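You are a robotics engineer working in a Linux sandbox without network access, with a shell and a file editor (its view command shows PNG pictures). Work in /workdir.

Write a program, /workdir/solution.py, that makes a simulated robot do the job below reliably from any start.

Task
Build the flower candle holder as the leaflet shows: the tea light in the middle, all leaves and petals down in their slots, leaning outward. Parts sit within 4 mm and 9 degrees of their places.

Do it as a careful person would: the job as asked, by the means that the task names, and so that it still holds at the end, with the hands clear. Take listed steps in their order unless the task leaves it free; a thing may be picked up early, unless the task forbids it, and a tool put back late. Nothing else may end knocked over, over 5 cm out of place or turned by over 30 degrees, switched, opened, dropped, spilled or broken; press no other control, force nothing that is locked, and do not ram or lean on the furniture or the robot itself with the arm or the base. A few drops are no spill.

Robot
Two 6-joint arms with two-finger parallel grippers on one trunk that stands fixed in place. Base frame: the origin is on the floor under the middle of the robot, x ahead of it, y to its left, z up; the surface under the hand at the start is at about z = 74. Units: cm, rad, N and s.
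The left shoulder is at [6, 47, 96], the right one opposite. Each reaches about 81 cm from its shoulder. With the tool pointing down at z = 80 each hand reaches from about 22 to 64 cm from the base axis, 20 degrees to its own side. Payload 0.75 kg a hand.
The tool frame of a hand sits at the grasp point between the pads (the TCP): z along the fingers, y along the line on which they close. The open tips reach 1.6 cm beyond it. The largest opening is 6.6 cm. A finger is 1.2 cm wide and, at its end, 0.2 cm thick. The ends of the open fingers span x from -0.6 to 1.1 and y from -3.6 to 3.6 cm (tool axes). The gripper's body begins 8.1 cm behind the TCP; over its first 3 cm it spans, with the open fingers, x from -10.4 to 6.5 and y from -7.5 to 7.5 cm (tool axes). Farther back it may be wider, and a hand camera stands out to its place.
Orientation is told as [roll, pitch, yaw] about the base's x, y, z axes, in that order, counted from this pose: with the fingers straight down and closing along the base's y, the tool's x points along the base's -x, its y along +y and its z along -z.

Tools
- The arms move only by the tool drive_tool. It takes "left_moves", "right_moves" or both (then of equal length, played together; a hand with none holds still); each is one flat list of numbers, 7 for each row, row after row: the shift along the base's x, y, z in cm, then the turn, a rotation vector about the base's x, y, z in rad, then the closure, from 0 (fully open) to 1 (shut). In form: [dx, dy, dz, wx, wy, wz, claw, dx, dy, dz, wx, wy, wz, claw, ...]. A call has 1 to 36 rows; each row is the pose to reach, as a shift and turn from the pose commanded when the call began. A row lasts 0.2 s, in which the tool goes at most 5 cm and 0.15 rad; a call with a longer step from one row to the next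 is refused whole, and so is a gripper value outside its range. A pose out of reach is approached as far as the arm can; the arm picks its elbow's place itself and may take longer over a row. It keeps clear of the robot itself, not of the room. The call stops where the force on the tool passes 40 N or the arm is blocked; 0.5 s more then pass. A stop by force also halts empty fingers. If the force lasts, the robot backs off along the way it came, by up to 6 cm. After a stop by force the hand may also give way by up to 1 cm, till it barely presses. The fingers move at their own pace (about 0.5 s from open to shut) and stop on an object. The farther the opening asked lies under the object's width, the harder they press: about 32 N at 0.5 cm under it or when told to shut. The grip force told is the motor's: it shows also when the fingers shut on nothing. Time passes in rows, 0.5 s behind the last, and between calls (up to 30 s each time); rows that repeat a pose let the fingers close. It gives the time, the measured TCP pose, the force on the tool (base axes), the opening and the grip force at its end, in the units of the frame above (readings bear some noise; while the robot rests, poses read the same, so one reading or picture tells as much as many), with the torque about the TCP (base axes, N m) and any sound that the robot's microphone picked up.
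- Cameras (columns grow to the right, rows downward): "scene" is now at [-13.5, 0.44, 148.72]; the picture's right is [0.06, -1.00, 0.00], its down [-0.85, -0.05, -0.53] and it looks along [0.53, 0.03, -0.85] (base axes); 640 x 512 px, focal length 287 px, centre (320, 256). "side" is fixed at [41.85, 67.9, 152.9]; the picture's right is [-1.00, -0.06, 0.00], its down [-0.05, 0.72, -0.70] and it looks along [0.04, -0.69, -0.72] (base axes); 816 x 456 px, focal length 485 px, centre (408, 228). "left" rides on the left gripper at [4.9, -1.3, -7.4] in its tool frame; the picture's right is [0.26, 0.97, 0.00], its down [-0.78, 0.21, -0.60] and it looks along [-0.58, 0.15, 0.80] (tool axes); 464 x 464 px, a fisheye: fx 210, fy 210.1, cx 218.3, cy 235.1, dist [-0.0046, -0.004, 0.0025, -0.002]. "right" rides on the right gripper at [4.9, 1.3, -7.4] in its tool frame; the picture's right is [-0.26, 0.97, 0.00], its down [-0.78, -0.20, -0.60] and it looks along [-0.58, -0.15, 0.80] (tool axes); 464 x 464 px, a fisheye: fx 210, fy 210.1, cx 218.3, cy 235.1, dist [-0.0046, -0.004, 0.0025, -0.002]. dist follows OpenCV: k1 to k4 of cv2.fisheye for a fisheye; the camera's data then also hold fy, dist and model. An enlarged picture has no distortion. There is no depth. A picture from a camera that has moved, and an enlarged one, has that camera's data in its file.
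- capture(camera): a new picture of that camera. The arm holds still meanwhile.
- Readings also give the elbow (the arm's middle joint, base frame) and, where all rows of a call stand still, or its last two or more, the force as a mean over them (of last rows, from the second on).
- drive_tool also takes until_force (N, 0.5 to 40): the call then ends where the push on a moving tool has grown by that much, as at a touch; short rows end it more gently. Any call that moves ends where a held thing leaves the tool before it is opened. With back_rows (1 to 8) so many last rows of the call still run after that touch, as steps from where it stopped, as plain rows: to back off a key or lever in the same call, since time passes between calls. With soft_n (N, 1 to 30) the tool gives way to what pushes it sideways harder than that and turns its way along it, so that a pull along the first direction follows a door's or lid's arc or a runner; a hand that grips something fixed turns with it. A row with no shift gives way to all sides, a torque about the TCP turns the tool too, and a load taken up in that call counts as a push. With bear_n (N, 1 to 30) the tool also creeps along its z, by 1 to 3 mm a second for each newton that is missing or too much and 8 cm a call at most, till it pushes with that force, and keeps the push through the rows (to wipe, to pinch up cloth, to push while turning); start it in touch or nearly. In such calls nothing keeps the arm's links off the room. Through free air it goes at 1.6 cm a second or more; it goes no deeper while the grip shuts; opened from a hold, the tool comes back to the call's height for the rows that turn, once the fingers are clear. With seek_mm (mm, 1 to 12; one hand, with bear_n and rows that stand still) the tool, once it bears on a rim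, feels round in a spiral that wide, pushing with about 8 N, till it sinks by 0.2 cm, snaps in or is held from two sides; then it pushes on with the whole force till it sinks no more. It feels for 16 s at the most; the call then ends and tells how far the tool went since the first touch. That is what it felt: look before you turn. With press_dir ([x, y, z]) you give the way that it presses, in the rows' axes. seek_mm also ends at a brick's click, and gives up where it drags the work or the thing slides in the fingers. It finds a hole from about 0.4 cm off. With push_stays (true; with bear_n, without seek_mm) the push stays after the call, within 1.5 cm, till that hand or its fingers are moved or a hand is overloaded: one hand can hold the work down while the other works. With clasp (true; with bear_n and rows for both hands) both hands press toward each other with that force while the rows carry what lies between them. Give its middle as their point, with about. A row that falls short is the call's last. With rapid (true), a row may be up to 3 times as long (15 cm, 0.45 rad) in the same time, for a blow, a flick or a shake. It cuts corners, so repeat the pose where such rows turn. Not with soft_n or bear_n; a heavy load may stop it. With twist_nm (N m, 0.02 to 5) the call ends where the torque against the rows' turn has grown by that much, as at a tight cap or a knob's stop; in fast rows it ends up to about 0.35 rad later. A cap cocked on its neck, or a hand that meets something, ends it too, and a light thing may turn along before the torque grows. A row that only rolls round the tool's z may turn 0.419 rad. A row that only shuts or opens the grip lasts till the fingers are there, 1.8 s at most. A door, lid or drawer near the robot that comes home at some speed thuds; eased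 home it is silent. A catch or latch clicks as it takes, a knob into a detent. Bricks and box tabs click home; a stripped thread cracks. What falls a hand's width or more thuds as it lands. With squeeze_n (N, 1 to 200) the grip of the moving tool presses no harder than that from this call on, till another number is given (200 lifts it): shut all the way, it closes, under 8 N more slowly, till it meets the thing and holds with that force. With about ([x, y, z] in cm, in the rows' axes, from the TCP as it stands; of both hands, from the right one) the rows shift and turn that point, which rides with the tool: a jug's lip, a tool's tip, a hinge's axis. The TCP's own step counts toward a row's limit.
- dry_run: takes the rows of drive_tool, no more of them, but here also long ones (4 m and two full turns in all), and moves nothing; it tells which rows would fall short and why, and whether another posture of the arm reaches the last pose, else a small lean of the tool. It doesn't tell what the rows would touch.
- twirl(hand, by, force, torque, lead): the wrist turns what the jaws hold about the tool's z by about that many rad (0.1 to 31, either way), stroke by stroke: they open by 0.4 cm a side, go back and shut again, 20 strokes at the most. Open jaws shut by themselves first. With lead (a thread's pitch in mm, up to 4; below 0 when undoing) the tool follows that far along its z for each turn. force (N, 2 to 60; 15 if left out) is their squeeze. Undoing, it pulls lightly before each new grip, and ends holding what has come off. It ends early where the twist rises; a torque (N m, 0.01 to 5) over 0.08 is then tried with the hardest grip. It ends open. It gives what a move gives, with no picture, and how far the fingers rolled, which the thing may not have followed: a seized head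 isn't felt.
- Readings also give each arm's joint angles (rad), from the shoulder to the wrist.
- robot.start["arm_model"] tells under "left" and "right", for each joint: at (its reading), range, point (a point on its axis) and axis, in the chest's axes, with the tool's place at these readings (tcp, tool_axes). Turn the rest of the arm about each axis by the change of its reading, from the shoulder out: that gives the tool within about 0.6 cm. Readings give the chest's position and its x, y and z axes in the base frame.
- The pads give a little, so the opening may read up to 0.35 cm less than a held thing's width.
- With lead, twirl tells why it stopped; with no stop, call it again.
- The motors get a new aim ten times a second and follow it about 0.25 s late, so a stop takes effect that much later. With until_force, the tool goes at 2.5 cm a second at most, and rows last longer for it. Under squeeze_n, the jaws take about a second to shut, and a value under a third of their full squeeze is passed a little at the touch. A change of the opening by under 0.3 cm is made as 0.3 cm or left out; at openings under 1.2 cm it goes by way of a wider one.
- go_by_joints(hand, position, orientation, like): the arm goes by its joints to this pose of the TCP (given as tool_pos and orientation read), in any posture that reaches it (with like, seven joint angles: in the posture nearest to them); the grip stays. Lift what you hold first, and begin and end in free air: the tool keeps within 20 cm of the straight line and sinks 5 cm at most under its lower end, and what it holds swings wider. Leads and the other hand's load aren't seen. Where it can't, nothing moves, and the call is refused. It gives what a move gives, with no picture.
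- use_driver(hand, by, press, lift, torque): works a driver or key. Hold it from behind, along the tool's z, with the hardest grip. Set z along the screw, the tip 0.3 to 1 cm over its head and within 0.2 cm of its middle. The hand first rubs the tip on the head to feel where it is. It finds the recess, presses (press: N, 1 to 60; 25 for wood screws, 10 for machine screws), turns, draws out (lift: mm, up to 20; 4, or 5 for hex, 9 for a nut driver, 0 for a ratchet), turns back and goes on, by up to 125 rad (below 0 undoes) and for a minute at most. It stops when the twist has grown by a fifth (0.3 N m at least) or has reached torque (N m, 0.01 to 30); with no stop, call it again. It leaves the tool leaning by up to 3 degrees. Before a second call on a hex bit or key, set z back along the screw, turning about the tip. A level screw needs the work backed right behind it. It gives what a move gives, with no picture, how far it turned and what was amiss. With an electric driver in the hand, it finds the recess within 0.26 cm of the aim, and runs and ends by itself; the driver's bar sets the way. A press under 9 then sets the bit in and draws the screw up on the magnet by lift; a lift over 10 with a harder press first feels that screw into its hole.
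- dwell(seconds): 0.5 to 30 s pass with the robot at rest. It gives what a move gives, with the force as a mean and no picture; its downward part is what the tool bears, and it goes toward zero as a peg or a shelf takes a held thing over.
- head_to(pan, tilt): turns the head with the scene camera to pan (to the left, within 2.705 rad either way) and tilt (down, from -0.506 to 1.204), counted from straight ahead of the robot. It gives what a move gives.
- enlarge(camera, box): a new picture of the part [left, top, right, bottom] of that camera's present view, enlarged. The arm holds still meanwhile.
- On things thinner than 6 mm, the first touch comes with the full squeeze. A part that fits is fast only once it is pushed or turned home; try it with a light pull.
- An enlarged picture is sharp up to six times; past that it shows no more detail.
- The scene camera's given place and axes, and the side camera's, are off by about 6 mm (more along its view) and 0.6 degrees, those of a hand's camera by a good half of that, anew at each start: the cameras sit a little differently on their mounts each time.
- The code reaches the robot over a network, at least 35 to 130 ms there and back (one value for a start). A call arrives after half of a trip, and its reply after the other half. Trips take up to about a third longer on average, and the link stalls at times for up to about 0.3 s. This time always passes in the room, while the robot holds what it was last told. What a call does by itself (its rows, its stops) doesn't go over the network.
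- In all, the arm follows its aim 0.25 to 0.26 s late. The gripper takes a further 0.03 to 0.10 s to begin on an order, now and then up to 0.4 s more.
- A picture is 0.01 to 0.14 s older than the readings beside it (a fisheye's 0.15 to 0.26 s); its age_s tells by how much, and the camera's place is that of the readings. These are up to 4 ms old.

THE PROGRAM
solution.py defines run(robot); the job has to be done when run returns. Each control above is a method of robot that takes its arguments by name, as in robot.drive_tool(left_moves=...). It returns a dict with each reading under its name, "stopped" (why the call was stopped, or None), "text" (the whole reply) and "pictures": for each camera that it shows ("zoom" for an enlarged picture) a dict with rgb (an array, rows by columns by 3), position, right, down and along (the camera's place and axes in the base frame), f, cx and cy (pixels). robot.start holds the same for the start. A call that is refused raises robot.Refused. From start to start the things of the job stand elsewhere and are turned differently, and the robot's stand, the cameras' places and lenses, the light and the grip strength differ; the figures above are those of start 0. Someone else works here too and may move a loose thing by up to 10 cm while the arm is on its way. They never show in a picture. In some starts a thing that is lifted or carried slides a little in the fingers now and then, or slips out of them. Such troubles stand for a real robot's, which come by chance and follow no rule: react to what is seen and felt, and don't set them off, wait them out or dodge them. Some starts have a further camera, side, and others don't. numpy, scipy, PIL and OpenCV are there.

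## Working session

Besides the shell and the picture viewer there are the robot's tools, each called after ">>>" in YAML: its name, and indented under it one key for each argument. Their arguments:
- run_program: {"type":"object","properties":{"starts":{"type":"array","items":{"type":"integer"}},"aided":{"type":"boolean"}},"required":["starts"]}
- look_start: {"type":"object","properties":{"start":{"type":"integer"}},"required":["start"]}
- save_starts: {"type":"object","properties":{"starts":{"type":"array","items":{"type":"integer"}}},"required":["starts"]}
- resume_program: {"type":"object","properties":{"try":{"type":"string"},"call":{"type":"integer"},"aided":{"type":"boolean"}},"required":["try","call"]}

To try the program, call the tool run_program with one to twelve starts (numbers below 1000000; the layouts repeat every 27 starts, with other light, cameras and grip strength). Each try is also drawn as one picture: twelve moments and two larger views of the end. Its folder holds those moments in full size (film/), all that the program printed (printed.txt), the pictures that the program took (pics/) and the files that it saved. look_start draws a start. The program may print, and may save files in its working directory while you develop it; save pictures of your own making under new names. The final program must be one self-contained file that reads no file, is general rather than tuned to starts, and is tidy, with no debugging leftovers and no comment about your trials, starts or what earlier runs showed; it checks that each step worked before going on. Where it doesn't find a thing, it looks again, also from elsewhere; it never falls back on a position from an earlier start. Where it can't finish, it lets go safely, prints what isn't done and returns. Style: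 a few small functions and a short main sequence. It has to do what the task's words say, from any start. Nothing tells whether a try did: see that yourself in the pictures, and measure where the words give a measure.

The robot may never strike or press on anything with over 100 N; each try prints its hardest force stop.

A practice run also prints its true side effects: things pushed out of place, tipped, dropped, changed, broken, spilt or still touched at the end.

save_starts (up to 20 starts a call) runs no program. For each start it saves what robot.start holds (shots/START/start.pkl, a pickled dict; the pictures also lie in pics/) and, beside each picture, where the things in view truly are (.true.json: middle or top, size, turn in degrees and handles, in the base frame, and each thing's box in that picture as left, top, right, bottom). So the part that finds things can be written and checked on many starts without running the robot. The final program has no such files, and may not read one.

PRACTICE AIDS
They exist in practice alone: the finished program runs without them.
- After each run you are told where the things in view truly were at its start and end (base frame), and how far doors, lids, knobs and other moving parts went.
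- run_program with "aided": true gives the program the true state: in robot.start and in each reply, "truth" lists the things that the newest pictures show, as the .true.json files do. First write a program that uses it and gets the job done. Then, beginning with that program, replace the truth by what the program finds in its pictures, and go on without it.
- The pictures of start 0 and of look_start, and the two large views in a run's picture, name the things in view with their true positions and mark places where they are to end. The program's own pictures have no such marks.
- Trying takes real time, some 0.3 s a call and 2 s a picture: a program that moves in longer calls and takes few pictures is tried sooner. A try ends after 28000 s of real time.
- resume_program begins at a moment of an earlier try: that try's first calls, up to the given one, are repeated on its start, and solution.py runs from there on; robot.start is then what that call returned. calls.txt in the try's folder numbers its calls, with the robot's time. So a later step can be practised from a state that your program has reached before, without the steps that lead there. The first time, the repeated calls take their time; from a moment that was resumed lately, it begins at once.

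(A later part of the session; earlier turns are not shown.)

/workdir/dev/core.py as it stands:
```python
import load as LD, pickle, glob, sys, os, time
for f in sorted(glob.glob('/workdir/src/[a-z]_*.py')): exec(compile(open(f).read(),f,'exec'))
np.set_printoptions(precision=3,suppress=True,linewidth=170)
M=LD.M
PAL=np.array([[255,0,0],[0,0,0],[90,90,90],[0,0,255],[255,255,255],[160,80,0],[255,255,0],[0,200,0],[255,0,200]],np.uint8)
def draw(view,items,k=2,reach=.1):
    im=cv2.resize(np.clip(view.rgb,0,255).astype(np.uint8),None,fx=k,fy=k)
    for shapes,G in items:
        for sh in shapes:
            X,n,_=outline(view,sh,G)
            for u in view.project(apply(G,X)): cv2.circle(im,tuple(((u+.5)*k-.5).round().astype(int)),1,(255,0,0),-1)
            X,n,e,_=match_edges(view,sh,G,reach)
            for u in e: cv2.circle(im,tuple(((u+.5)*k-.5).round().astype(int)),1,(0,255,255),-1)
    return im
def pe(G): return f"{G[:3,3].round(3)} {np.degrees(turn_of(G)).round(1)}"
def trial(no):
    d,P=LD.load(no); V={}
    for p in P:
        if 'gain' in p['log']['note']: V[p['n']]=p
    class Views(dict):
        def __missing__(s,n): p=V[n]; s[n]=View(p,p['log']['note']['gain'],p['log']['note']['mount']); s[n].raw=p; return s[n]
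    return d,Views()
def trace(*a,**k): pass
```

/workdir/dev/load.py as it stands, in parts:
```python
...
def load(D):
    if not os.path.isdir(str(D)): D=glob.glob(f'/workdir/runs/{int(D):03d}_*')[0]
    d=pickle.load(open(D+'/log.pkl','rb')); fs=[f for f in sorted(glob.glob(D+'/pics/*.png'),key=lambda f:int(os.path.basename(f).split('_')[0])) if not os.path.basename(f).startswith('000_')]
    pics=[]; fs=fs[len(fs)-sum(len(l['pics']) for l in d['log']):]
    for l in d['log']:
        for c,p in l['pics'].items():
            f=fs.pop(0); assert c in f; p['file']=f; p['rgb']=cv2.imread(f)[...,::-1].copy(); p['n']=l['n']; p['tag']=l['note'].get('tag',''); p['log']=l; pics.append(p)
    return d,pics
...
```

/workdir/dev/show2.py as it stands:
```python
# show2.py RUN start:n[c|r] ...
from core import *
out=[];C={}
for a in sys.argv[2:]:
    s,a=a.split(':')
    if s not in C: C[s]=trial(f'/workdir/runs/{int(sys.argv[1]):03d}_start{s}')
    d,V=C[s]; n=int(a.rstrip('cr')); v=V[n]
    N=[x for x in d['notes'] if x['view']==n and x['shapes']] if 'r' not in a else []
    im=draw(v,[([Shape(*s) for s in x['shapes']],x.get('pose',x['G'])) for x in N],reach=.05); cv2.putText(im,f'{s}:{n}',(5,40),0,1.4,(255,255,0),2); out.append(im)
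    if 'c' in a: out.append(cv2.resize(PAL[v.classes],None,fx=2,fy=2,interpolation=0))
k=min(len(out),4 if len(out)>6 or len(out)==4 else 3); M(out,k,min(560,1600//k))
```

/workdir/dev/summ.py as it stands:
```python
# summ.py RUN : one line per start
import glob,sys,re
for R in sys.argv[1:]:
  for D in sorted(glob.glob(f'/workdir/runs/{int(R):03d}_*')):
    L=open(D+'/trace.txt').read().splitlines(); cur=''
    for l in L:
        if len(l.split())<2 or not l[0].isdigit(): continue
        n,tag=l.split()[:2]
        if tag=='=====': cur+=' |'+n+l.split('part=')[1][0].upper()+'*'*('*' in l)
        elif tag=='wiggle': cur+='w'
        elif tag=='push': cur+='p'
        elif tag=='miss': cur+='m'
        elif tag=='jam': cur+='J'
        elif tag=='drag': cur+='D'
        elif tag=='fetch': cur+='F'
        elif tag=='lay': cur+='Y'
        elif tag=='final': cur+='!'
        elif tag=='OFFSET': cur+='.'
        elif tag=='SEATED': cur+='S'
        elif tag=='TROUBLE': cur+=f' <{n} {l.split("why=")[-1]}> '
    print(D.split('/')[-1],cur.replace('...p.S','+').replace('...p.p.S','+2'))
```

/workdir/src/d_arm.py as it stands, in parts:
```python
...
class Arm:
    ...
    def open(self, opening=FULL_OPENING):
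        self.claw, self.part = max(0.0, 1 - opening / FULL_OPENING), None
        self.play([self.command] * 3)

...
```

```bash
cd /workdir/dev; python summ.py 37; grep -v -E "track|held|flower|OFFSET|down|laying|snap" ../runs/037_start14/trace.txt | cut -c1-170 | head -100
```

```text
037_start14  |25P*F <38 the petal is not where it was>  |53P*FY |83P*FY |112P*FY |149P*...m..w.m..m..w.m..w.p.p.p <233 right arm cannot reach [29.4  0.1 85.7]>  |244P*FY |274P*+!!!
16 survey  base=[31.    2.75 76.4 ] stock=[0, 0, 0] strays=[0, 0, [[22.0, -2.0]]]
21 lying [26.96 -0.28 77.66] [ 75.3 -86.3 -57.2] share=0.42 tilt=107.10 roll=71.79 low=74.28
25 lying [26.84  0.17 78.24] [ 73.7 -87.1 -70.7] share=0.81 tilt=103.12 roll=76.80 low=74.79
25 =====  part=petal* cost=26.69 number=None ready=False hand=left
25 fetch 
30 loose [27.27 -0.58 76.39] [ 71.6 -87.1 -72.3] share=0.88 moved=[ 0.44 -0.75 -1.85]
30 plan  cost=46.29 hand=left width=0.60 lean=79.39 slope=7.13 roll=-80.00 flip=False crowd=42.54
32 loose [26.79 -0.12 77.32] [ 78.1 -84.7 -73. ] share=0.83 moved=[-0.48  0.46  0.94]
34 loose [26.75 -0.1  77.24] [ 78.  -84.1 -74.3] share=0.91 moved=[-0.04  0.02 -0.08]
36 loose [26.74 -0.1  77.42] [ 78.4 -84.3 -74.1] share=0.85 moved=[-0.01  0.01  0.18]
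38 loose [26.78 -0.09 77.3 ] [ 79.1 -84.4 -72.7] share=0.25 moved=[ 0.04  0.01 -0.13]
38 TROUBLE  why=the petal is not where it was
44 survey  base=[31.    2.75 76.4 ] stock=[0, 0, 0] strays=[0, 0, [[22.0, -2.0]]]
49 lying [27.   -0.12 77.43] [ 78.6 -84.8 -67.4] share=0.42 tilt=105.26 roll=74.52 low=73.81
53 lying [26.93  0.07 78.1 ] [ 73.4 -87.3 -71.1] share=0.76 tilt=102.92 roll=76.99 low=74.67
53 =====  part=petal* cost=26.29 number=None ready=False hand=right
56 fetch 
60 loose [26.65 -0.18 76.66] [ 64.7 -87.3 -78.4] share=0.90 moved=[-0.28 -0.25 -1.44]
60 plan  cost=26.61 hand=right width=0.60 lean=79.39 slope=6.39 roll=-80.00 flip=False crowd=22.86
62 loose [26.66 -0.17 77.44] [ 72.2 -86.9 -79.4] share=0.92 moved=[0.01 0.01 0.78]
64 loose [26.76 -0.13 77.49] [ 73.5 -88.2 -78.1] share=0.88 moved=[0.1  0.04 0.05]
66 loose [26.76 -0.13 77.5 ] [ 73.4 -88.1 -78.1] share=0.76 moved=[-0.    0.    0.01]
68 loose [26.76 -0.13 77.54] [ 74.1 -88.2 -78. ] share=0.92 moved=[ 0.01 -0.01  0.04]
68 grip [ 0.34  0.17 -0.49] [ 2.  -1.6  1. ]
69 shut  width=0.48
69 out  shift=[-0. -2.  0.] cost=0.32 straight=3.74
71 lay [ 40. -44.  74.] [0. 0. 0.] lean=89.47 steps=1 first=13.99 last=13.99 rest=2
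83 lying [ 36.58 -44.94  75.44] [139.5 -57.2  59.6] share=0.95 tilt=133.46 roll=0.60 low=73.77
83 =====  part=petal* cost=14.05 number=None ready=False hand=right
83 fetch 
88 loose [ 36.36 -45.25  74.9 ] [138.7 -58.7  63.9] share=0.96 moved=[-0.21 -0.31 -0.54]
88 plan  cost=10.32 hand=right width=1.60 lean=147.00 slope=24.74 roll=0.00 flip=False crowd=0.17
90 loose [ 36.38 -45.41  75.04] [138.8 -58.4  62.9] share=0.94 moved=[ 0.01 -0.16  0.15]
92 loose [ 36.42 -45.39  75.06] [137.5 -59.1  64.5] share=0.94 moved=[0.04 0.02 0.01]
94 loose [ 36.53 -45.42  75.01] [137.1 -61.3  66.1] share=0.94 moved=[ 0.11 -0.02 -0.04]
96 loose [ 36.42 -45.46  75.08] [138.  -60.1  64.7] share=0.95 moved=[-0.11 -0.04  0.07]
96 grip [ 0.32 -0.54 -0.28] [ 3.  -0.4  1.6]
97 shut  width=1.48
97 out  shift=[0. 0. 0.] cost=0.00 straight=0.00
98 lay [ 40. -44.  74.] [0. 0. 0.] lean=147.00 steps=1 first=-18.00 last=-18.00 rest=1
112 lying [ 44.84 -45.21  75.41] [  -1.6 -132.8   -2.7] share=0.96 tilt=132.78 roll=1.48 low=73.76
112 =====  part=petal* cost=13.08 number=None ready=False hand=right
112 fetch 
117 loose [ 44.61 -44.6   75.05] [  -3.2 -131.1    3. ] share=0.90 moved=[-0.24  0.61 -0.37]
117 plan  cost=9.54 hand=right width=1.60 lean=139.00 slope=32.97 roll=0.00 flip=False crowd=0
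119 loose [ 44.68 -44.77  75.  ] [  -3.7 -130.8    1.3] share=0.90 moved=[ 0.07 -0.16 -0.04]
121 loose [ 44.75 -44.78  75.11] [  -3.8 -130.7    1.3] share=0.88 moved=[ 0.07 -0.01  0.1 ]
123 loose [ 44.77 -44.77  75.03] [  -4.3 -130.4    1.8] share=0.86 moved=[ 0.02  0.01 -0.07]
125 loose [ 44.76 -44.77  75.09] [  -4.2 -130.6    1.5] share=0.87 moved=[-0.01  0.    0.06]
125 grip [-0.07 -0.12 -0.35] [ 2.1 -1.1  0.8]
126 shut  width=1.52
126 out  shift=[0. 0. 0.] cost=0.00 straight=0.00
127 lay [ 46. -44.  74.] [ 0.  0. 60.] lean=139.00 steps=10 first=67.00 last=43.00 rest=0
149 lying [ 44.9  -48.58  74.65] [-26.2  52.5  49.1] share=0.97 tilt=56.73 roll=0.23 low=73.83
149 =====  part=petal* cost=0.75 number=3 ready=True hand=right
154 loose [ 44.65 -48.36  74.38] [-28.2  52.9  49.6] share=0.94 moved=[-0.25  0.22 -0.28]
154 plan  cost=1.58 hand=right width=5.00 lean=-39.00 slope=39.86 roll=0.00 flip=False crowd=0.85
156 loose [ 44.64 -48.46  74.46] [-28.3  52.4  49.5] share=0.95 moved=[-0.01 -0.1   0.09]
158 loose [ 44.65 -48.51  74.54] [-28.4  52.5  49.1] share=0.94 moved=[ 0.01 -0.05  0.08]
160 loose [ 44.64 -48.52  74.47] [-28.1  52.6  49.3] share=0.93 moved=[-0.01 -0.01 -0.07]
162 loose [ 44.66 -48.5   74.51] [-28.1  52.7  49.4] share=0.94 moved=[0.02 0.02 0.04]
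162 grip [ 0.05 -0.01  0.34] [ 1.3 -0.9  0.6]
163 shut  width=4.80
163 out  shift=[0. 0. 0.] cost=0.00 straight=0.00
168 base [31.8   2.81 76.42] [ 0.5  0.8 10.7] share=0.58 moved=[-0.2   0.71  0.05] yaw=2.00
177 miss 
184 wiggle 
188 miss 
195 miss 
202 wiggle 
206 miss 
213 wiggle 
217 push  force=1
221 push  force=2.50
226 push  force=4
233 TROUBLE  why=right arm cannot reach [29.4  0.1 85.7]
240 survey  base=[32.   4.  76.4] stock=[0, 0, 0] strays=[0, 0, [[28.0, -1.0]]]
244 lying [30.83  0.95 76.85] [  95.7   32.3 -111.1] share=0.91 tilt=81.08 roll=1.12 low=73.40
244 =====  part=petal* cost=16.33 number=None ready=False hand=left
244 fetch 
249 loose [30.95  0.86 76.68] [  94.4   33.4 -112. ] share=0.93 moved=[ 0.12 -0.1  -0.17]
249 plan  cost=13.87 hand=left width=1.60 lean=11.00 slope=12.19 roll=0.00 flip=True crowd=13.78
251 loose [30.8  0.9 76.7] [  94.1   34.2 -112.3] share=0.94 moved=[-0.16  0.04  0.01]
253 loose [30.6   0.9  76.64] [  94.3   31.4 -112. ] share=0.90 moved=[-0.2   0.   -0.05]
255 loose [30.48  0.75 76.68] [  94.7   30.6 -113.1] share=0.90 moved=[-0.11 -0.14  0.04]
257 loose [30.51  0.73 76.71] [  95.    30.7 -113. ] share=0.93 moved=[ 0.03 -0.03  0.03]
257 grip [ 0.03 -0.18 -0.52] [ 0.6  0.5 -0.2]
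258 shut  width=1.52
258 out  shift=[-1.73 -1.    0.  ] cost=0.36 straight=2.15
260 lay [28. 44. 74.] [ 0.  0. 90.] lean=11.00 steps=1 first=11.00 last=11.00 rest=0
274 lying [27.85 40.29 74.79] [-46.1  43.1  82.2] share=0.94 tilt=57.20 roll=-1.38 low=73.96
274 =====  part=petal* cost=0.01 number=3 ready=True hand=left
279 loose [26.42 40.28 73.99] [-44.1  42.7  82.3] share=0.91 moved=[-1.44 -0.02 -0.8 ]
279 plan  cost=0.92 hand=left width=5.00 lean=-34.80 slope=34.01 roll=7.41 flip=False crowd=0.12
281 loose [26.61 40.24 74.15] [-43.3  43.7  83.1] share=0.91 moved=[ 0.19 -0.03  0.17]
283 loose [26.63 40.17 74.29] [-43.4  43.4  82.8] share=0.92 moved=[ 0.02 -0.07  0.13]
283 grip [-0.15 -0.07 -0.  ] [ 0.  -0.  -0.1]
284 shut  width=4.80
284 out  shift=[0. 0. 0.] cost=0.00 straight=0.00
289 base [32.93  3.96 76.03] [ 1.  -2.3 16.5] share=0.56 moved=[ 0.19  0.49 -0.32] yaw=-2.00
```

```bash
cd /workdir/dev; awk '$1>=164 && $1<=234' ../runs/037_start14/trace.txt | cut -c1-170; python show2.py 37 14:168 14:173 14:182 14:193 14:211 14:216 14:225 14:229 2>&1 | tail -1
```

```text
168   held  share=0.91 tries=1 rel=[-0.02 -0.1   0.12] [ 0.2 -0.6 -0.4]
168 base [31.8   2.81 76.42] [ 0.5  0.8 10.7] share=0.58 moved=[-0.2   0.71  0.05] yaw=2.00
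171   track  share=0.64 rel=[-0.04  0.03  0.03] [-0.5 -0.3  0.1]
171   held  share=0.97 tries=1 rel=[ 0.04 -0.03 -0.  ] [-0.5  0.2 -0.4]
171 OFFSET [0.14 0.08 3.13] [-2.9 -0.9 -2.3] end=[0.16 0.02 1.83]
174   track  share=0.65 rel=[-0.09 -0.1  -0.03] [-0.1  0.   0.1]
174   held  share=0.96 tries=1 rel=[-0.01  0.02 -0.02] [0.2 0.6 0.1]
174 OFFSET [-0.07 -0.19  2.65] [-2.  -1.2 -1.1] end=[-0.04 -0.23  1.35]
177   track  share=0.65 rel=[-0.03  0.04 -0.1 ] [ 0.1 -0.2  0. ]
177   held  share=0.94 tries=1 rel=[-0.01  0.01 -0.01] [0.1 0.3 0.2]
177 OFFSET [-0.08 -0.12  2.08] [-2.1 -1.  -1.1] end=[-0.06 -0.17  0.78]
177 miss 
181   track  share=0.62 rel=[ 0.02 -0.05 -0.06] [ 0.2 -0.1  0.1]
181   held  share=0.90 tries=1 rel=[-0.04  0.    0.04] [-0.4  0.1 -0.3]
181 OFFSET [ 0.26 -0.04  2.21] [-1.6 -2.  -1.2] end=[ 0.3  -0.08  0.91]
184   track  share=0.61 rel=[-0.08  0.01 -0.06] [-0.2  0.1  0.1]
184   held  share=0.95 tries=1 rel=[ 0.03 -0.04  0.  ] [0.3 0.4 0.3]
184 OFFSET [ 0.08 -0.08  1.68] [-1.8 -0.9 -0.5] end=[ 0.1  -0.12  0.38]
184 wiggle 
188   track  share=0.62 rel=[ 0.02 -0.01 -0.01] [0.1 0.1 0. ]
188   held  share=0.94 tries=1 rel=[-0.02  0.    0.01] [0.2 0.1 0.1]
188 OFFSET [ 0.06 -0.23  2.03] [-1.7 -0.6 -0.2] end=[ 0.08 -0.26  0.73]
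188 miss 
192   track  share=0.65 rel=[-0.11 -0.04 -0.16] [ 0.  -0.1  0.2]
192   held  share=0.97 tries=1 rel=[-0.02  0.01  0.02] [ 0.2 -0.1  0.5]
192 OFFSET [-0.27  0.01  3.42] [-1.8 -0.8 -1.1] end=[-0.25 -0.03  2.12]
195   track  share=0.63 rel=[0.01 0.01 0.02] [-0.2 -0.  -0. ]
195   held  share=0.90 tries=1 rel=[ 0.01 -0.05 -0.  ] [0.2 0.3 0.2]
195 OFFSET [ 0.19 -0.03  1.31] [-1.8 -1.1 -1. ] end=[ 0.21 -0.08  0.01]
195 miss 
199   track  share=0.65 rel=[-0.05  0.02 -0.01] [ 0.2 -0.2  0.2]
199   held  share=0.93 tries=1 rel=[-0.02 -0.01  0.01] [0.5 0.7 0.8]
199 OFFSET [-0.24  0.1   3.12] [-1.6 -1.3 -1.1] end=[-0.21  0.06  1.82]
202   track  share=0.60 rel=[-0.04 -0.02 -0.04] [-0.2  0.3  0.1]
202   held  share=0.94 tries=1 rel=[-0.02 -0.    0.01] [0.  0.3 0.1]
202 OFFSET [-0.08  0.05  1.77] [-2.1 -0.5 -1. ] end=[-0.07  0.01  0.47]
202 wiggle 
206   track  share=0.64 rel=[-0.03 -0.01 -0.03] [ 0.2 -0.  -0. ]
206   held  share=0.93 tries=1 rel=[-0.   -0.01 -0.02] [0.5 0.1 0.6]
206 OFFSET [-0.14 -0.14  1.95] [-1.6 -0.3 -0.4] end=[-0.13 -0.18  0.65]
206 miss 
210   track  share=0.62 rel=[-0.01 -0.04 -0.11] [-0.  -0.3  0.2]
210   held  share=0.94 tries=1 rel=[-0.04  0.02  0.01] [-0.1  0.  -0.2]
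210 OFFSET [-0.06  0.12  2.9 ] [-1.8 -1.3 -1.2] end=[-0.04  0.07  1.6 ]
213   track  share=0.63 rel=[-0.04  0.03  0.  ] [ 0. -0.  0.]
213   held  share=0.83 tries=1 rel=[-0.01 -0.01  0.03] [-0.1  0.5 -0.2]
213 OFFSET [-0.02  0.1   1.48] [-1.9 -1.  -1. ] end=[-0.    0.06  0.18]
213 wiggle 
217   track  share=0.66 rel=[-0.16 -0.21  0.03] [-0.3  0.1 -0.6]
217   held  share=0.85 tries=1 rel=[ 0.01 -0.02  0.02] [0.2 0.8 0.3]
217 OFFSET [0.01 0.   0.72] [-1.7 -0.1 -0.2] end=[ 0.01 -0.03 -0.58]
217 push  force=1
221   track  share=0.66 rel=[-0.02  0.01 -0.07] [ 0.2 -0.1 -0. ]
221   held  share=0.82 tries=1 rel=[-0.04 -0.    0.02] [0.4 0.4 0.2]
221 OFFSET [-0.17 -0.24  1.3 ] [-1.8 -0.9 -0.8] end=[-0.15 -0.28 -0.  ]
221 push  force=2.50
226   track  share=0.68 rel=[-0.03 -0.    0.01] [ 0.   0.3 -0. ]
226   held  share=0.87 tries=1 rel=[ 0.    0.02 -0.01] [0.4 1.6 0.4]
226 OFFSET [-0.2  -0.32  1.46] [-1.6  1.1 -0.6] end=[-0.22 -0.35  0.16]
226 push  force=4
231   track  share=0.09 rel=[0.75 0.42 0.76] [ 0.5  0.5 -1. ]
233 TROUBLE  why=right arm cannot reach [29.4  0.1 85.7]
KeyError: 182
```

View /tmp/m.png

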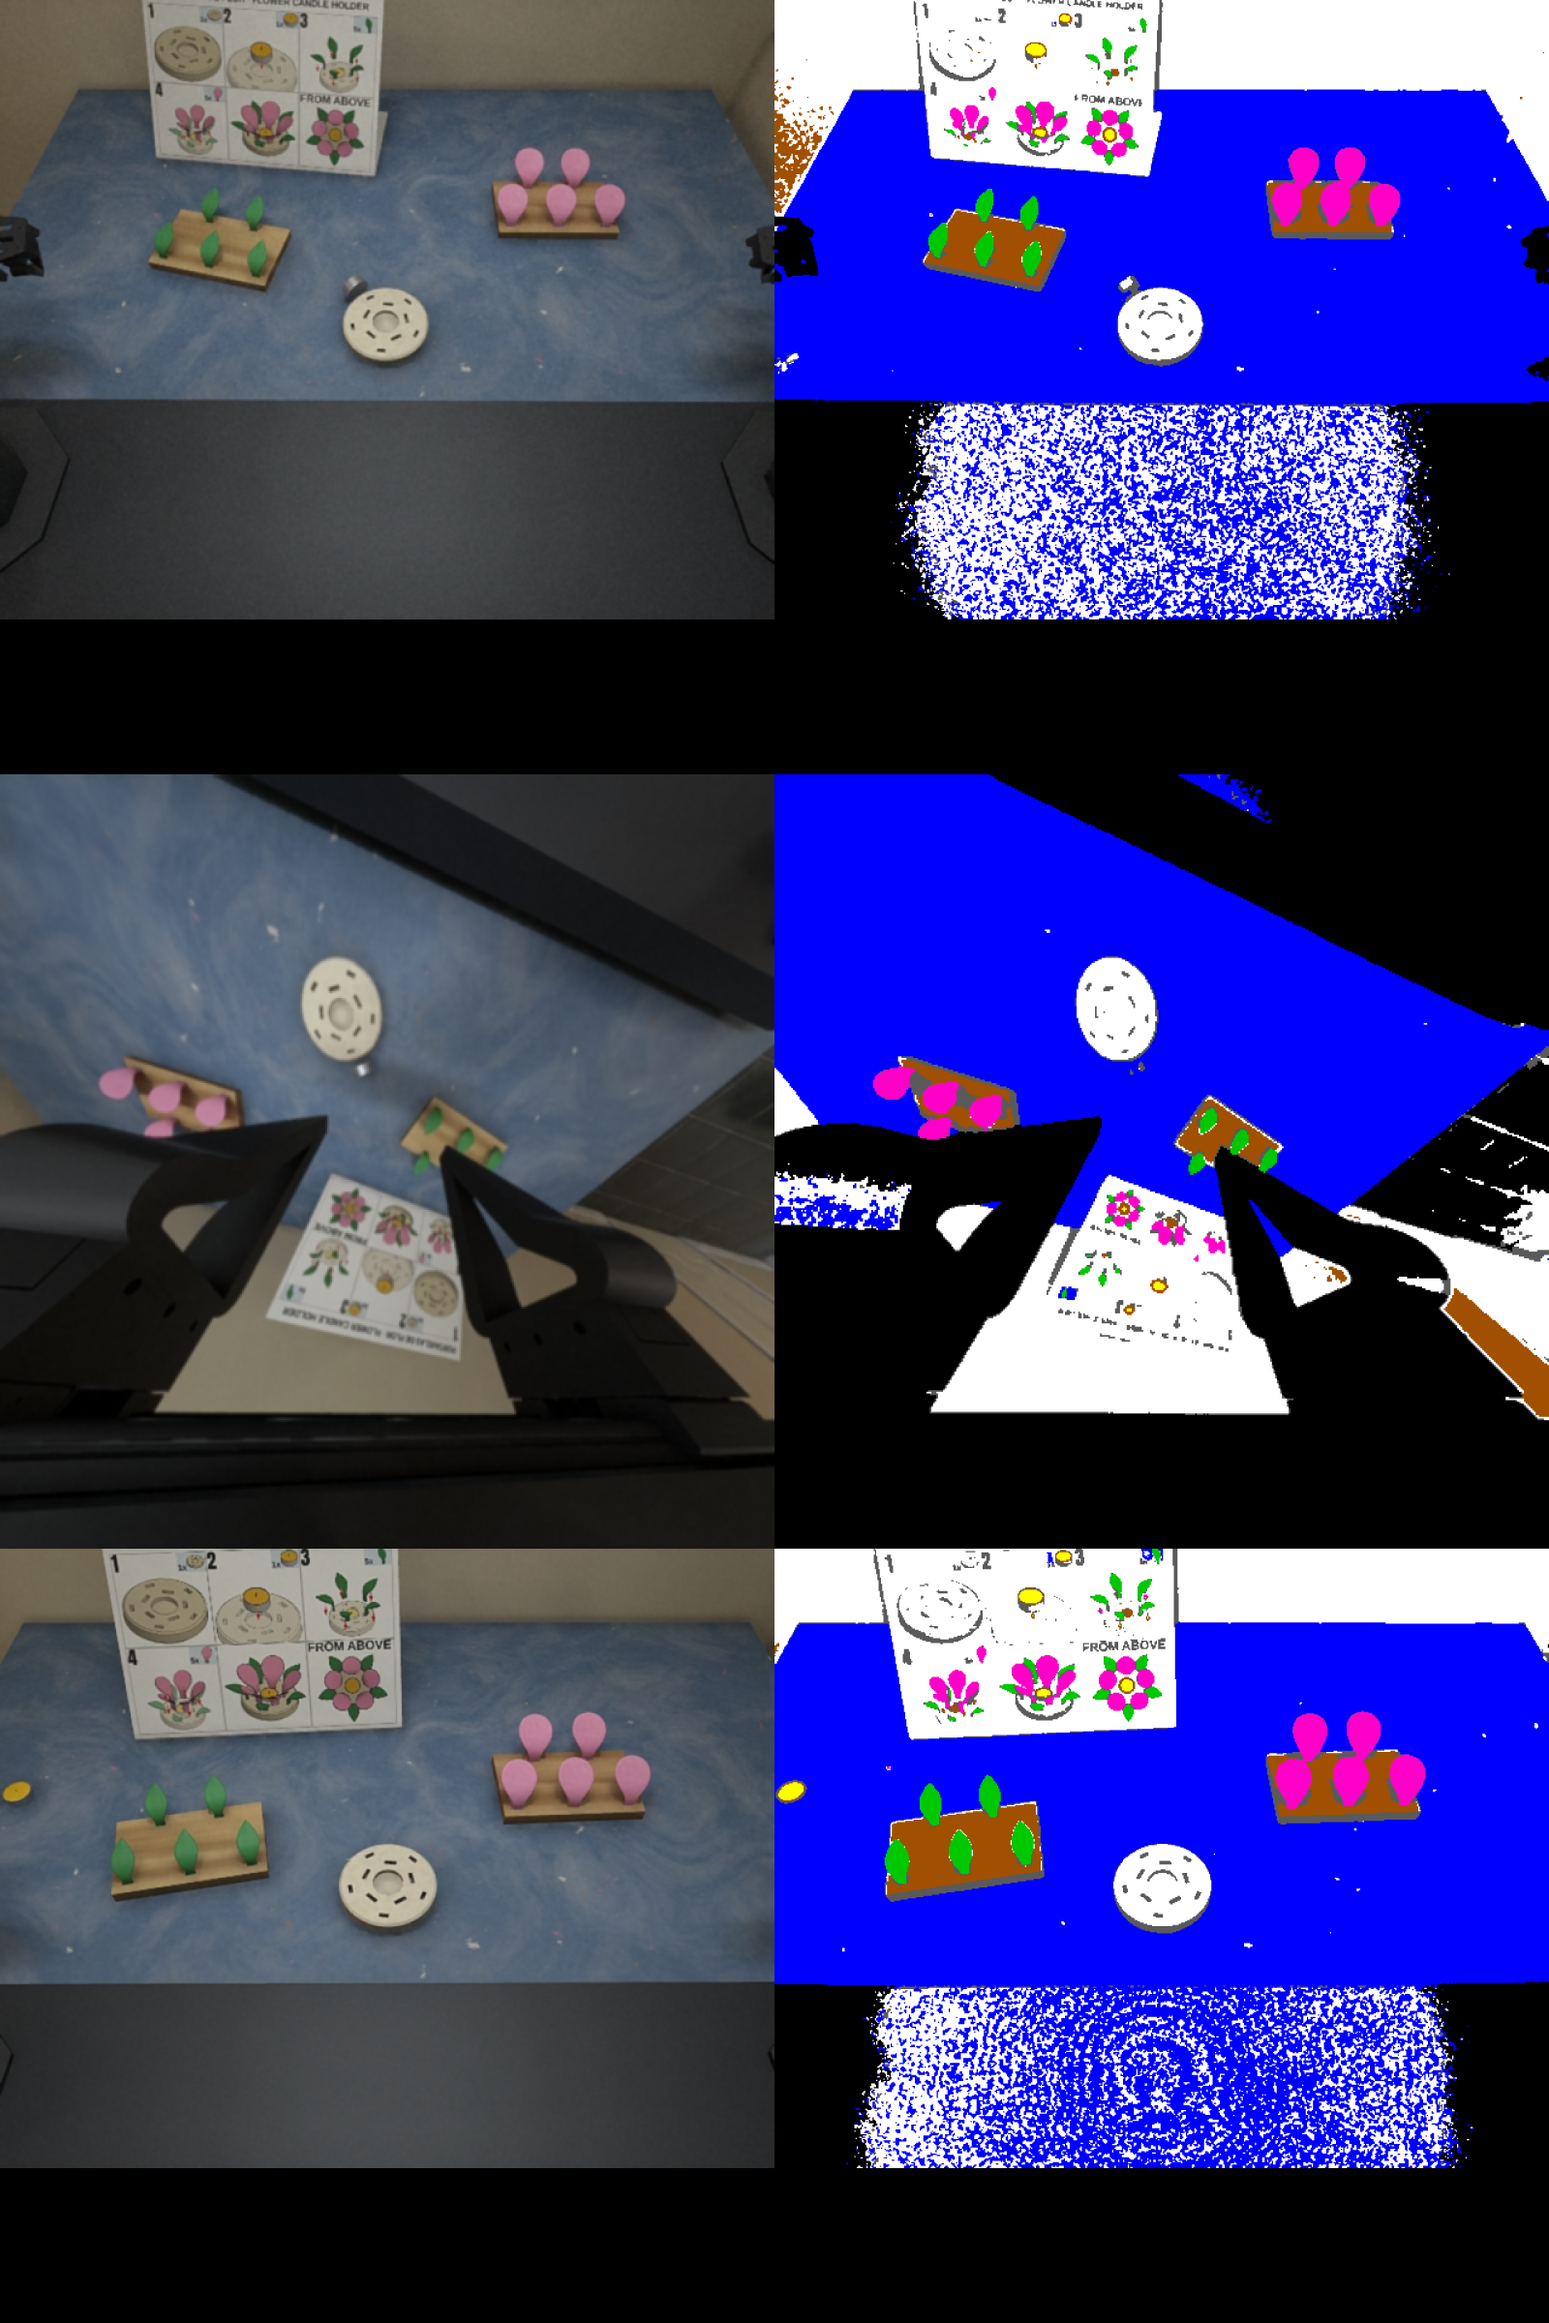

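```bash
cd /workdir/dev; python - <<'E'
import pickle,numpy as np
np.set_printoptions(precision=3,suppress=True,linewidth=200)
d=pickle.load(open('/workdir/runs/037_start14/log.pkl','rb'))
for l in d['log'][160:233]:
    n=l['note']
    if 'cmd' in n: print(l['n'],'cmd',n['cmd'],'lag',((n['cmd']-n['q'])*1000).round(),'read',np.array(l['reply']['right_joint angles'])[[2,3,4,5]],'F',l['reply']['right_force'])
E
```

```text
161 cmd [ 0.265  0.894  1.323 -0.427  1.472 -0.509] lag [ -4.   5. -52.  13.  45. -19.] read [ 0.     1.374 -0.442  1.428] F [-1.1, -0.2, -2.3]
163 cmd [ 0.265  0.894  1.323 -0.427  1.472 -0.509] lag [ -4.   5. -50.  14.  44. -20.] read [ 0.     1.374 -0.442  1.428] F [-0.7, -0.7, 0.7]
164 cmd [ 0.266  0.79   1.373 -0.437  1.495 -0.521] lag [ -4.   9. -46.  14.  41. -17.] read [ 0.     1.419 -0.452  1.454] F [-0.7, -0.3, -1.6]
165 cmd [ 0.267  0.59   1.349 -0.449  1.666 -0.607] lag [ -3.   3. -29.   9.  35. -14.] read [ 0.     1.377 -0.459  1.632] F [3.2, 0.8, -0.3]
166 cmd [ 1.066  0.861  0.734  0.118  1.828 -2.84 ] lag [ 15. -32.  30. -40. -37. -10.] read [0.    0.702 0.157 1.868] F [-5.1, -7.5, -2.1]
167 cmd [ 1.068  0.871  0.79   0.115  1.761 -2.848] lag [ 11. -25.  36. -38. -40. -11.] read [0.    0.757 0.152 1.798] F [1.2, 2.2, 0.6]
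169 cmd [ 1.068  0.91   0.835  0.121  1.666 -2.891] lag [ 16. -37.  29. -35. -42.  -1.] read [0.    0.806 0.157 1.707] F [-2.6, -3.2, -0.4]
172 cmd [ 1.078  0.942  0.796  0.1    1.689 -2.898] lag [ 14. -43.  51. -40. -53.  -3.] read [0.    0.747 0.14  1.74 ] F [-3.8, -7.1, -0.6]
175 cmd [ 1.084  0.939  0.812  0.096  1.666 -2.904] lag [ 20. -47.  47. -41. -51.  -6.] read [0.    0.766 0.138 1.716] F [4.5, 6.8, -0.5]
178 cmd [ 1.064  0.952  0.754  0.137  1.731 -2.897] lag [ 14. -34.  44. -35. -47. -10.] read [0.    0.714 0.171 1.775] F [-1.0, -2.3, -0.1]
179 cmd [ 1.079  0.936  0.8    0.097  1.69  -2.898] lag [ 13. -48.  36. -36. -45.  -1.] read [0.    0.766 0.133 1.731] F [4.3, 7.9, -0.4]
182 cmd [ 1.084  0.923  0.827  0.092  1.654 -2.908] lag [ 19. -61.  45. -39. -51.  -3.] read [0.    0.785 0.131 1.703] F [4.7, 8.9, -1.3]
185 cmd [ 1.084  0.929  0.827  0.092  1.654 -2.908] lag [ 19. -48.  20. -40. -31.  -3.] read [0.    0.808 0.131 1.684] F [6.0, 10.8, -0.7]
186 cmd [ 1.084  0.929  0.827  0.092  1.654 -2.908] lag [ 16. -46.  41. -37. -50.  -1.] read [0.    0.785 0.129 1.703] F [-1.1, -2.7, -1.2]
189 cmd [ 1.069  0.937  0.774  0.128  1.718 -2.906] lag [ 15. -39.  44. -35. -51.  -5.] read [0.    0.737 0.162 1.765] F [-3.9, -6.4, -0.7]
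190 cmd [ 1.075  0.936  0.792  0.099  1.696 -2.899] lag [ 14. -39.  49. -37. -52.  -5.] read [0.    0.745 0.136 1.745] F [2.8, 3.8, 0.0]
193 cmd [ 1.082  0.969  0.819  0.096  1.66  -2.906] lag [ 18. -23.  37. -38. -45.  -7.] read [0.    0.785 0.134 1.702] F [1.8, 3.2, 5.1]
196 cmd [ 1.064  0.95   0.772  0.134  1.717 -2.898] lag [ 15. -39.  37. -37. -42.  -6.] read [0.    0.737 0.171 1.758] F [3.8, 5.2, -0.6]
197 cmd [ 1.075  0.947  0.767  0.098  1.712 -2.899] lag [ 14. -41.  42. -36. -48.  -5.] read [0.    0.726 0.133 1.758] F [1.8, 3.2, -0.1]
200 cmd [ 1.081  0.923  0.81   0.095  1.663 -2.908] lag [ 21. -62.  32. -43. -42.  -6.] read [0.    0.775 0.138 1.707] F [6.4, 10.7, -2.0]
203 cmd [ 1.081  0.929  0.81   0.095  1.663 -2.908] lag [ 20. -57.  37. -41. -46.  -5.] read [0.    0.775 0.136 1.707] F [2.0, 4.8, -2.2]
204 cmd [ 1.081  0.929  0.81   0.095  1.663 -2.908] lag [ 15. -53.  35. -36. -43.  -3.] read [0.    0.777 0.131 1.705] F [1.2, 3.4, -1.7]
207 cmd [ 1.066  0.94   0.763  0.13   1.719 -2.903] lag [ 15. -41.  41. -34. -49.  -5.] read [0.    0.724 0.164 1.766] F [-3.2, -5.4, -1.3]
208 cmd [ 1.073  0.941  0.777  0.102  1.705 -2.9  ] lag [ 14. -38.  26. -35. -37.  -3.] read [0.    0.752 0.136 1.742] F [-0.5, 0.4, -1.3]
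211 cmd [ 1.081  0.972  0.81   0.095  1.664 -2.908] lag [ 20. -23.  41. -39. -47.  -6.] read [0.    0.77  0.134 1.709] F [-1.9, -4.2, 0.5]
214 cmd [ 1.081  0.978  0.81   0.095  1.664 -2.908] lag [ 19. -16.  25. -38. -31.  -2.] read [0.    0.784 0.133 1.696] F [2.7, 5.6, 1.5]
215 cmd [ 1.081  0.978  0.81   0.095  1.664 -2.908] lag [ 16. -25.  30. -35. -39.  -5.] read [0.    0.78  0.129 1.702] F [-4.4, -6.7, -0.2]
218 cmd [ 1.083  1.01   0.759  0.102  1.697 -2.887] lag [ 19.  -7.  21. -40. -38.   1.] read [0.    0.737 0.143 1.735] F [-5.7, -10.0, 4.1]
219 cmd [ 1.083  1.02   0.759  0.102  1.697 -2.887] lag [ 18.   2.  23. -39. -39.   1.] read [0.    0.737 0.141 1.735] F [-5.7, -10.3, 9.5]
222 cmd [ 1.083  0.952  0.79   0.102  1.68  -2.893] lag [ 21. -60.  43. -45. -48.  -4.] read [0.    0.747 0.147 1.728] F [5.9, 10.4, -0.3]
223 cmd [ 1.083  0.977  0.79   0.102  1.68  -2.893] lag [ 19. -29.  32. -40. -39.  -3.] read [0.    0.756 0.141 1.719] F [5.0, 8.4, 7.5]
224 cmd [ 1.083  0.977  0.79   0.102  1.68  -2.893] lag [ 16. -28.  36. -38. -44.  -5.] read [0.    0.756 0.138 1.723] F [-2.5, -4.0, 1.1]
227 cmd [ 1.079  1.034  0.717  0.113  1.739 -2.886] lag [ 17.  -6.  21. -45. -35.  -6.] read [0.    0.696 0.157 1.773] F [-4.9, -8.5, 5.4]
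228 cmd [ 1.079  1.074  0.717  0.113  1.739 -2.886] lag [ 16.  22.  38. -43. -53.  -4.] read [0.    0.677 0.157 1.792] F [-6.1, -10.9, 21.0]
229 cmd [ 1.079  1.074  0.717  0.113  1.739 -2.886] lag [ 12. -14.  35. -42. -52.  -5.] read [0.    0.682 0.155 1.789] F [-8.5, -12.0, 6.5]
232 cmd [ 1.068  1.053  0.678  0.154  1.79  -2.883] lag [ 11. -36.  42. -31. -45.  -6.] read [0.    0.639 0.185 1.833] F [-4.2, -7.6, -0.8]
233 cmd [ 1.068  1.053  0.678  0.154  1.79  -2.883] lag [ 12. -35.  41. -31. -43. -10.] read [0.    0.637 0.185 1.833] F [-1.1, -2.1, 0.9]
```

```bash
cd /workdir/dev; python - <<'E'
import pickle,numpy as np
np.set_printoptions(precision=3,suppress=True,linewidth=200)
d=pickle.load(open('/workdir/runs/037_start14/log.pkl','rb'))
print(d['log'][62]['reply']['text'][:900]); print([k for k in d['log'][62]['reply']])
for l in d['log'][56:74]:
    n=l['note']
    if 'cmd' in n: print(l['n'],'cmd',n['cmd'],'lag',((n['cmd']-n['q'])*1000).round(),n['tool'][:3,3],[v for k,v in l['reply'].items() if 'reach' in k])
E
grep -l "out of reach" ../runs/0[23]*/printed.txt
```

```text
clock: 1225.1
left_tool_pos: [32.08, 47.92, 90.13]
left_orientation: [0.0, -0.351, 0.0]
left_force: [1.2, -0.5, -0.5]
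left_torque: [0.0, -0.04, 0.01]
left_width: 6.6
left_finger_force: 0.1
left_joint angles: [-0.047, -0.37, 0.0, 2.553, 0.028, 0.609, -0.068]
left_elbow: [0.7, 46.69, 126.07]
right_tool_pos: [21.86, -1.48, 77.89]
right_orientation: [0.035, 0.032, -2.677]
right_force: [5.1, 7.9, -2.7]
right_torque: [-0.15, 0.25, -0.16]
right_width: 2.28
right_finger_force: 0.2
right_joint angles: [1.257, 0.695, 0.0, 1.492, -0.059, 0.956, -2.316]
right_elbow: [13.39, -24.41, 115.2]
right hand out of reach, approached as far as the arm can: row 7 (row 7: the arm would meet the robot's body; short by 1.0 cm and 0.017 rad)
right joints allow a turn about the tool's z of: [0.873, 0.0]
chest position: [-0.0, -0.01, 96.0]
chest axes: [[1.0, 0.0, 0.0], [0.0, 1.0, 0.0], [0.0, 0.0, 1.0]]
head pan, til
['stopped', 'text', 'clock', 'left_tool_pos', 'left_orientation', 'left_force', 'left_torque', 'left_width', 'left_finger_force', 'left_joint angles', 'left_elbow', 'right_tool_pos', 'right_orientation', 'right_force', 'right_torque', 'right_width', 'right_finger_force', 'right_joint angles', 'right_elbow', 'right hand out of reach, approached as far as the arm can', "right joints allow a turn about the tool's z of", 'chest position', 'chest axes', 'head pan, tilt', 'stops so far', 'truth']
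57 cmd [-0.053 -0.381  2.55   0.031  0.606 -0.075] lag [-2. -8. -1.  5. -6. -3.] [ 32.13 -48.03  90.23] []
58 cmd [ 1.294  0.549  1.264 -0.106  1.383 -2.375] lag [  1. -29.  -4.   2.   1.   1.] [21.37 -0.87 89.97] []
59 cmd [ 1.295  0.609  1.333 -0.11   1.254 -2.36 ] lag [ -1. -26.  -2.  -1.  -5.   1.] [21.14 -0.86 85.17] []
61 cmd [ 1.242  0.7    1.34   0.01   1.18  -2.353] lag [  2. -25.  -9.  -0.   1.   1.] [21.53 -1.16 80.17] []
63 cmd [ 1.263  0.678  1.487 -0.052  0.959 -2.324] lag [  8. -17.  -7.   6.   3.  -7.] [21.86 -1.48 77.89] ["row 7 (row 7: the arm would meet the robot's body; short by 1.0 cm and 0.017 rad)"]
65 cmd [ 1.276  0.684  1.485 -0.09   0.959 -2.294] lag [ 20. -11.  -9. -29.   2.  18.] [21.86 -1.49 77.9 ] ["row 1 (row 1: the arm would meet the robot's body; short by 0.6 cm and 0.017 rad)"]
67 cmd [ 1.276  0.687  1.483 -0.089  0.961 -2.295] lag [ 24.  -7. -12. -46.   6.  35.] [21.78 -1.49 77.9 ] ["row 2 (row 2: the arm would meet the robot's body; short by 0.5 cm and 0.017 rad)"]
69 cmd [ 1.276  0.687  1.483 -0.089  0.961 -2.295] lag [ 24.  -7. -11. -54.   1.  39.] [21.63 -1.5  77.93] []
70 cmd [ 1.24   0.614  1.585 -0.036  0.922 -2.346] lag [ 22.  -3. -15. -50.  -0.  42.] [21.78 -3.6  78.95] []
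71 cmd [ 1.241  0.55   1.567 -0.034  1.005 -2.349] lag [ 21.  -9. -10. -51.  -5.  37.] [21.58 -3.52 82.21] []
72 cmd [ 1.223  0.428  1.479  0.015  1.215 -2.381] lag [ 22. -20.   2. -47.  -8.  26.] [21.64 -3.35 90.07] []
73 cmd [ 0.432  0.111  2.094 -0.662  1.042  0.587] lag [-18. -12.  -4.  41. -14. -46.] [ 40.82 -42.66  90.36] []
74 cmd [ 0.43   0.398  2.165 -0.854  0.779  0.897] lag [-15.  -5. -12.  44. -24. -54.] [ 40.67 -42.93  79.37] []
../runs/022_start1/printed.txt
../runs/022_start3/printed.txt
../runs/032_start14/printed.txt
../runs/034_start6/printed.txt
../runs/037_start14/printed.txt
```

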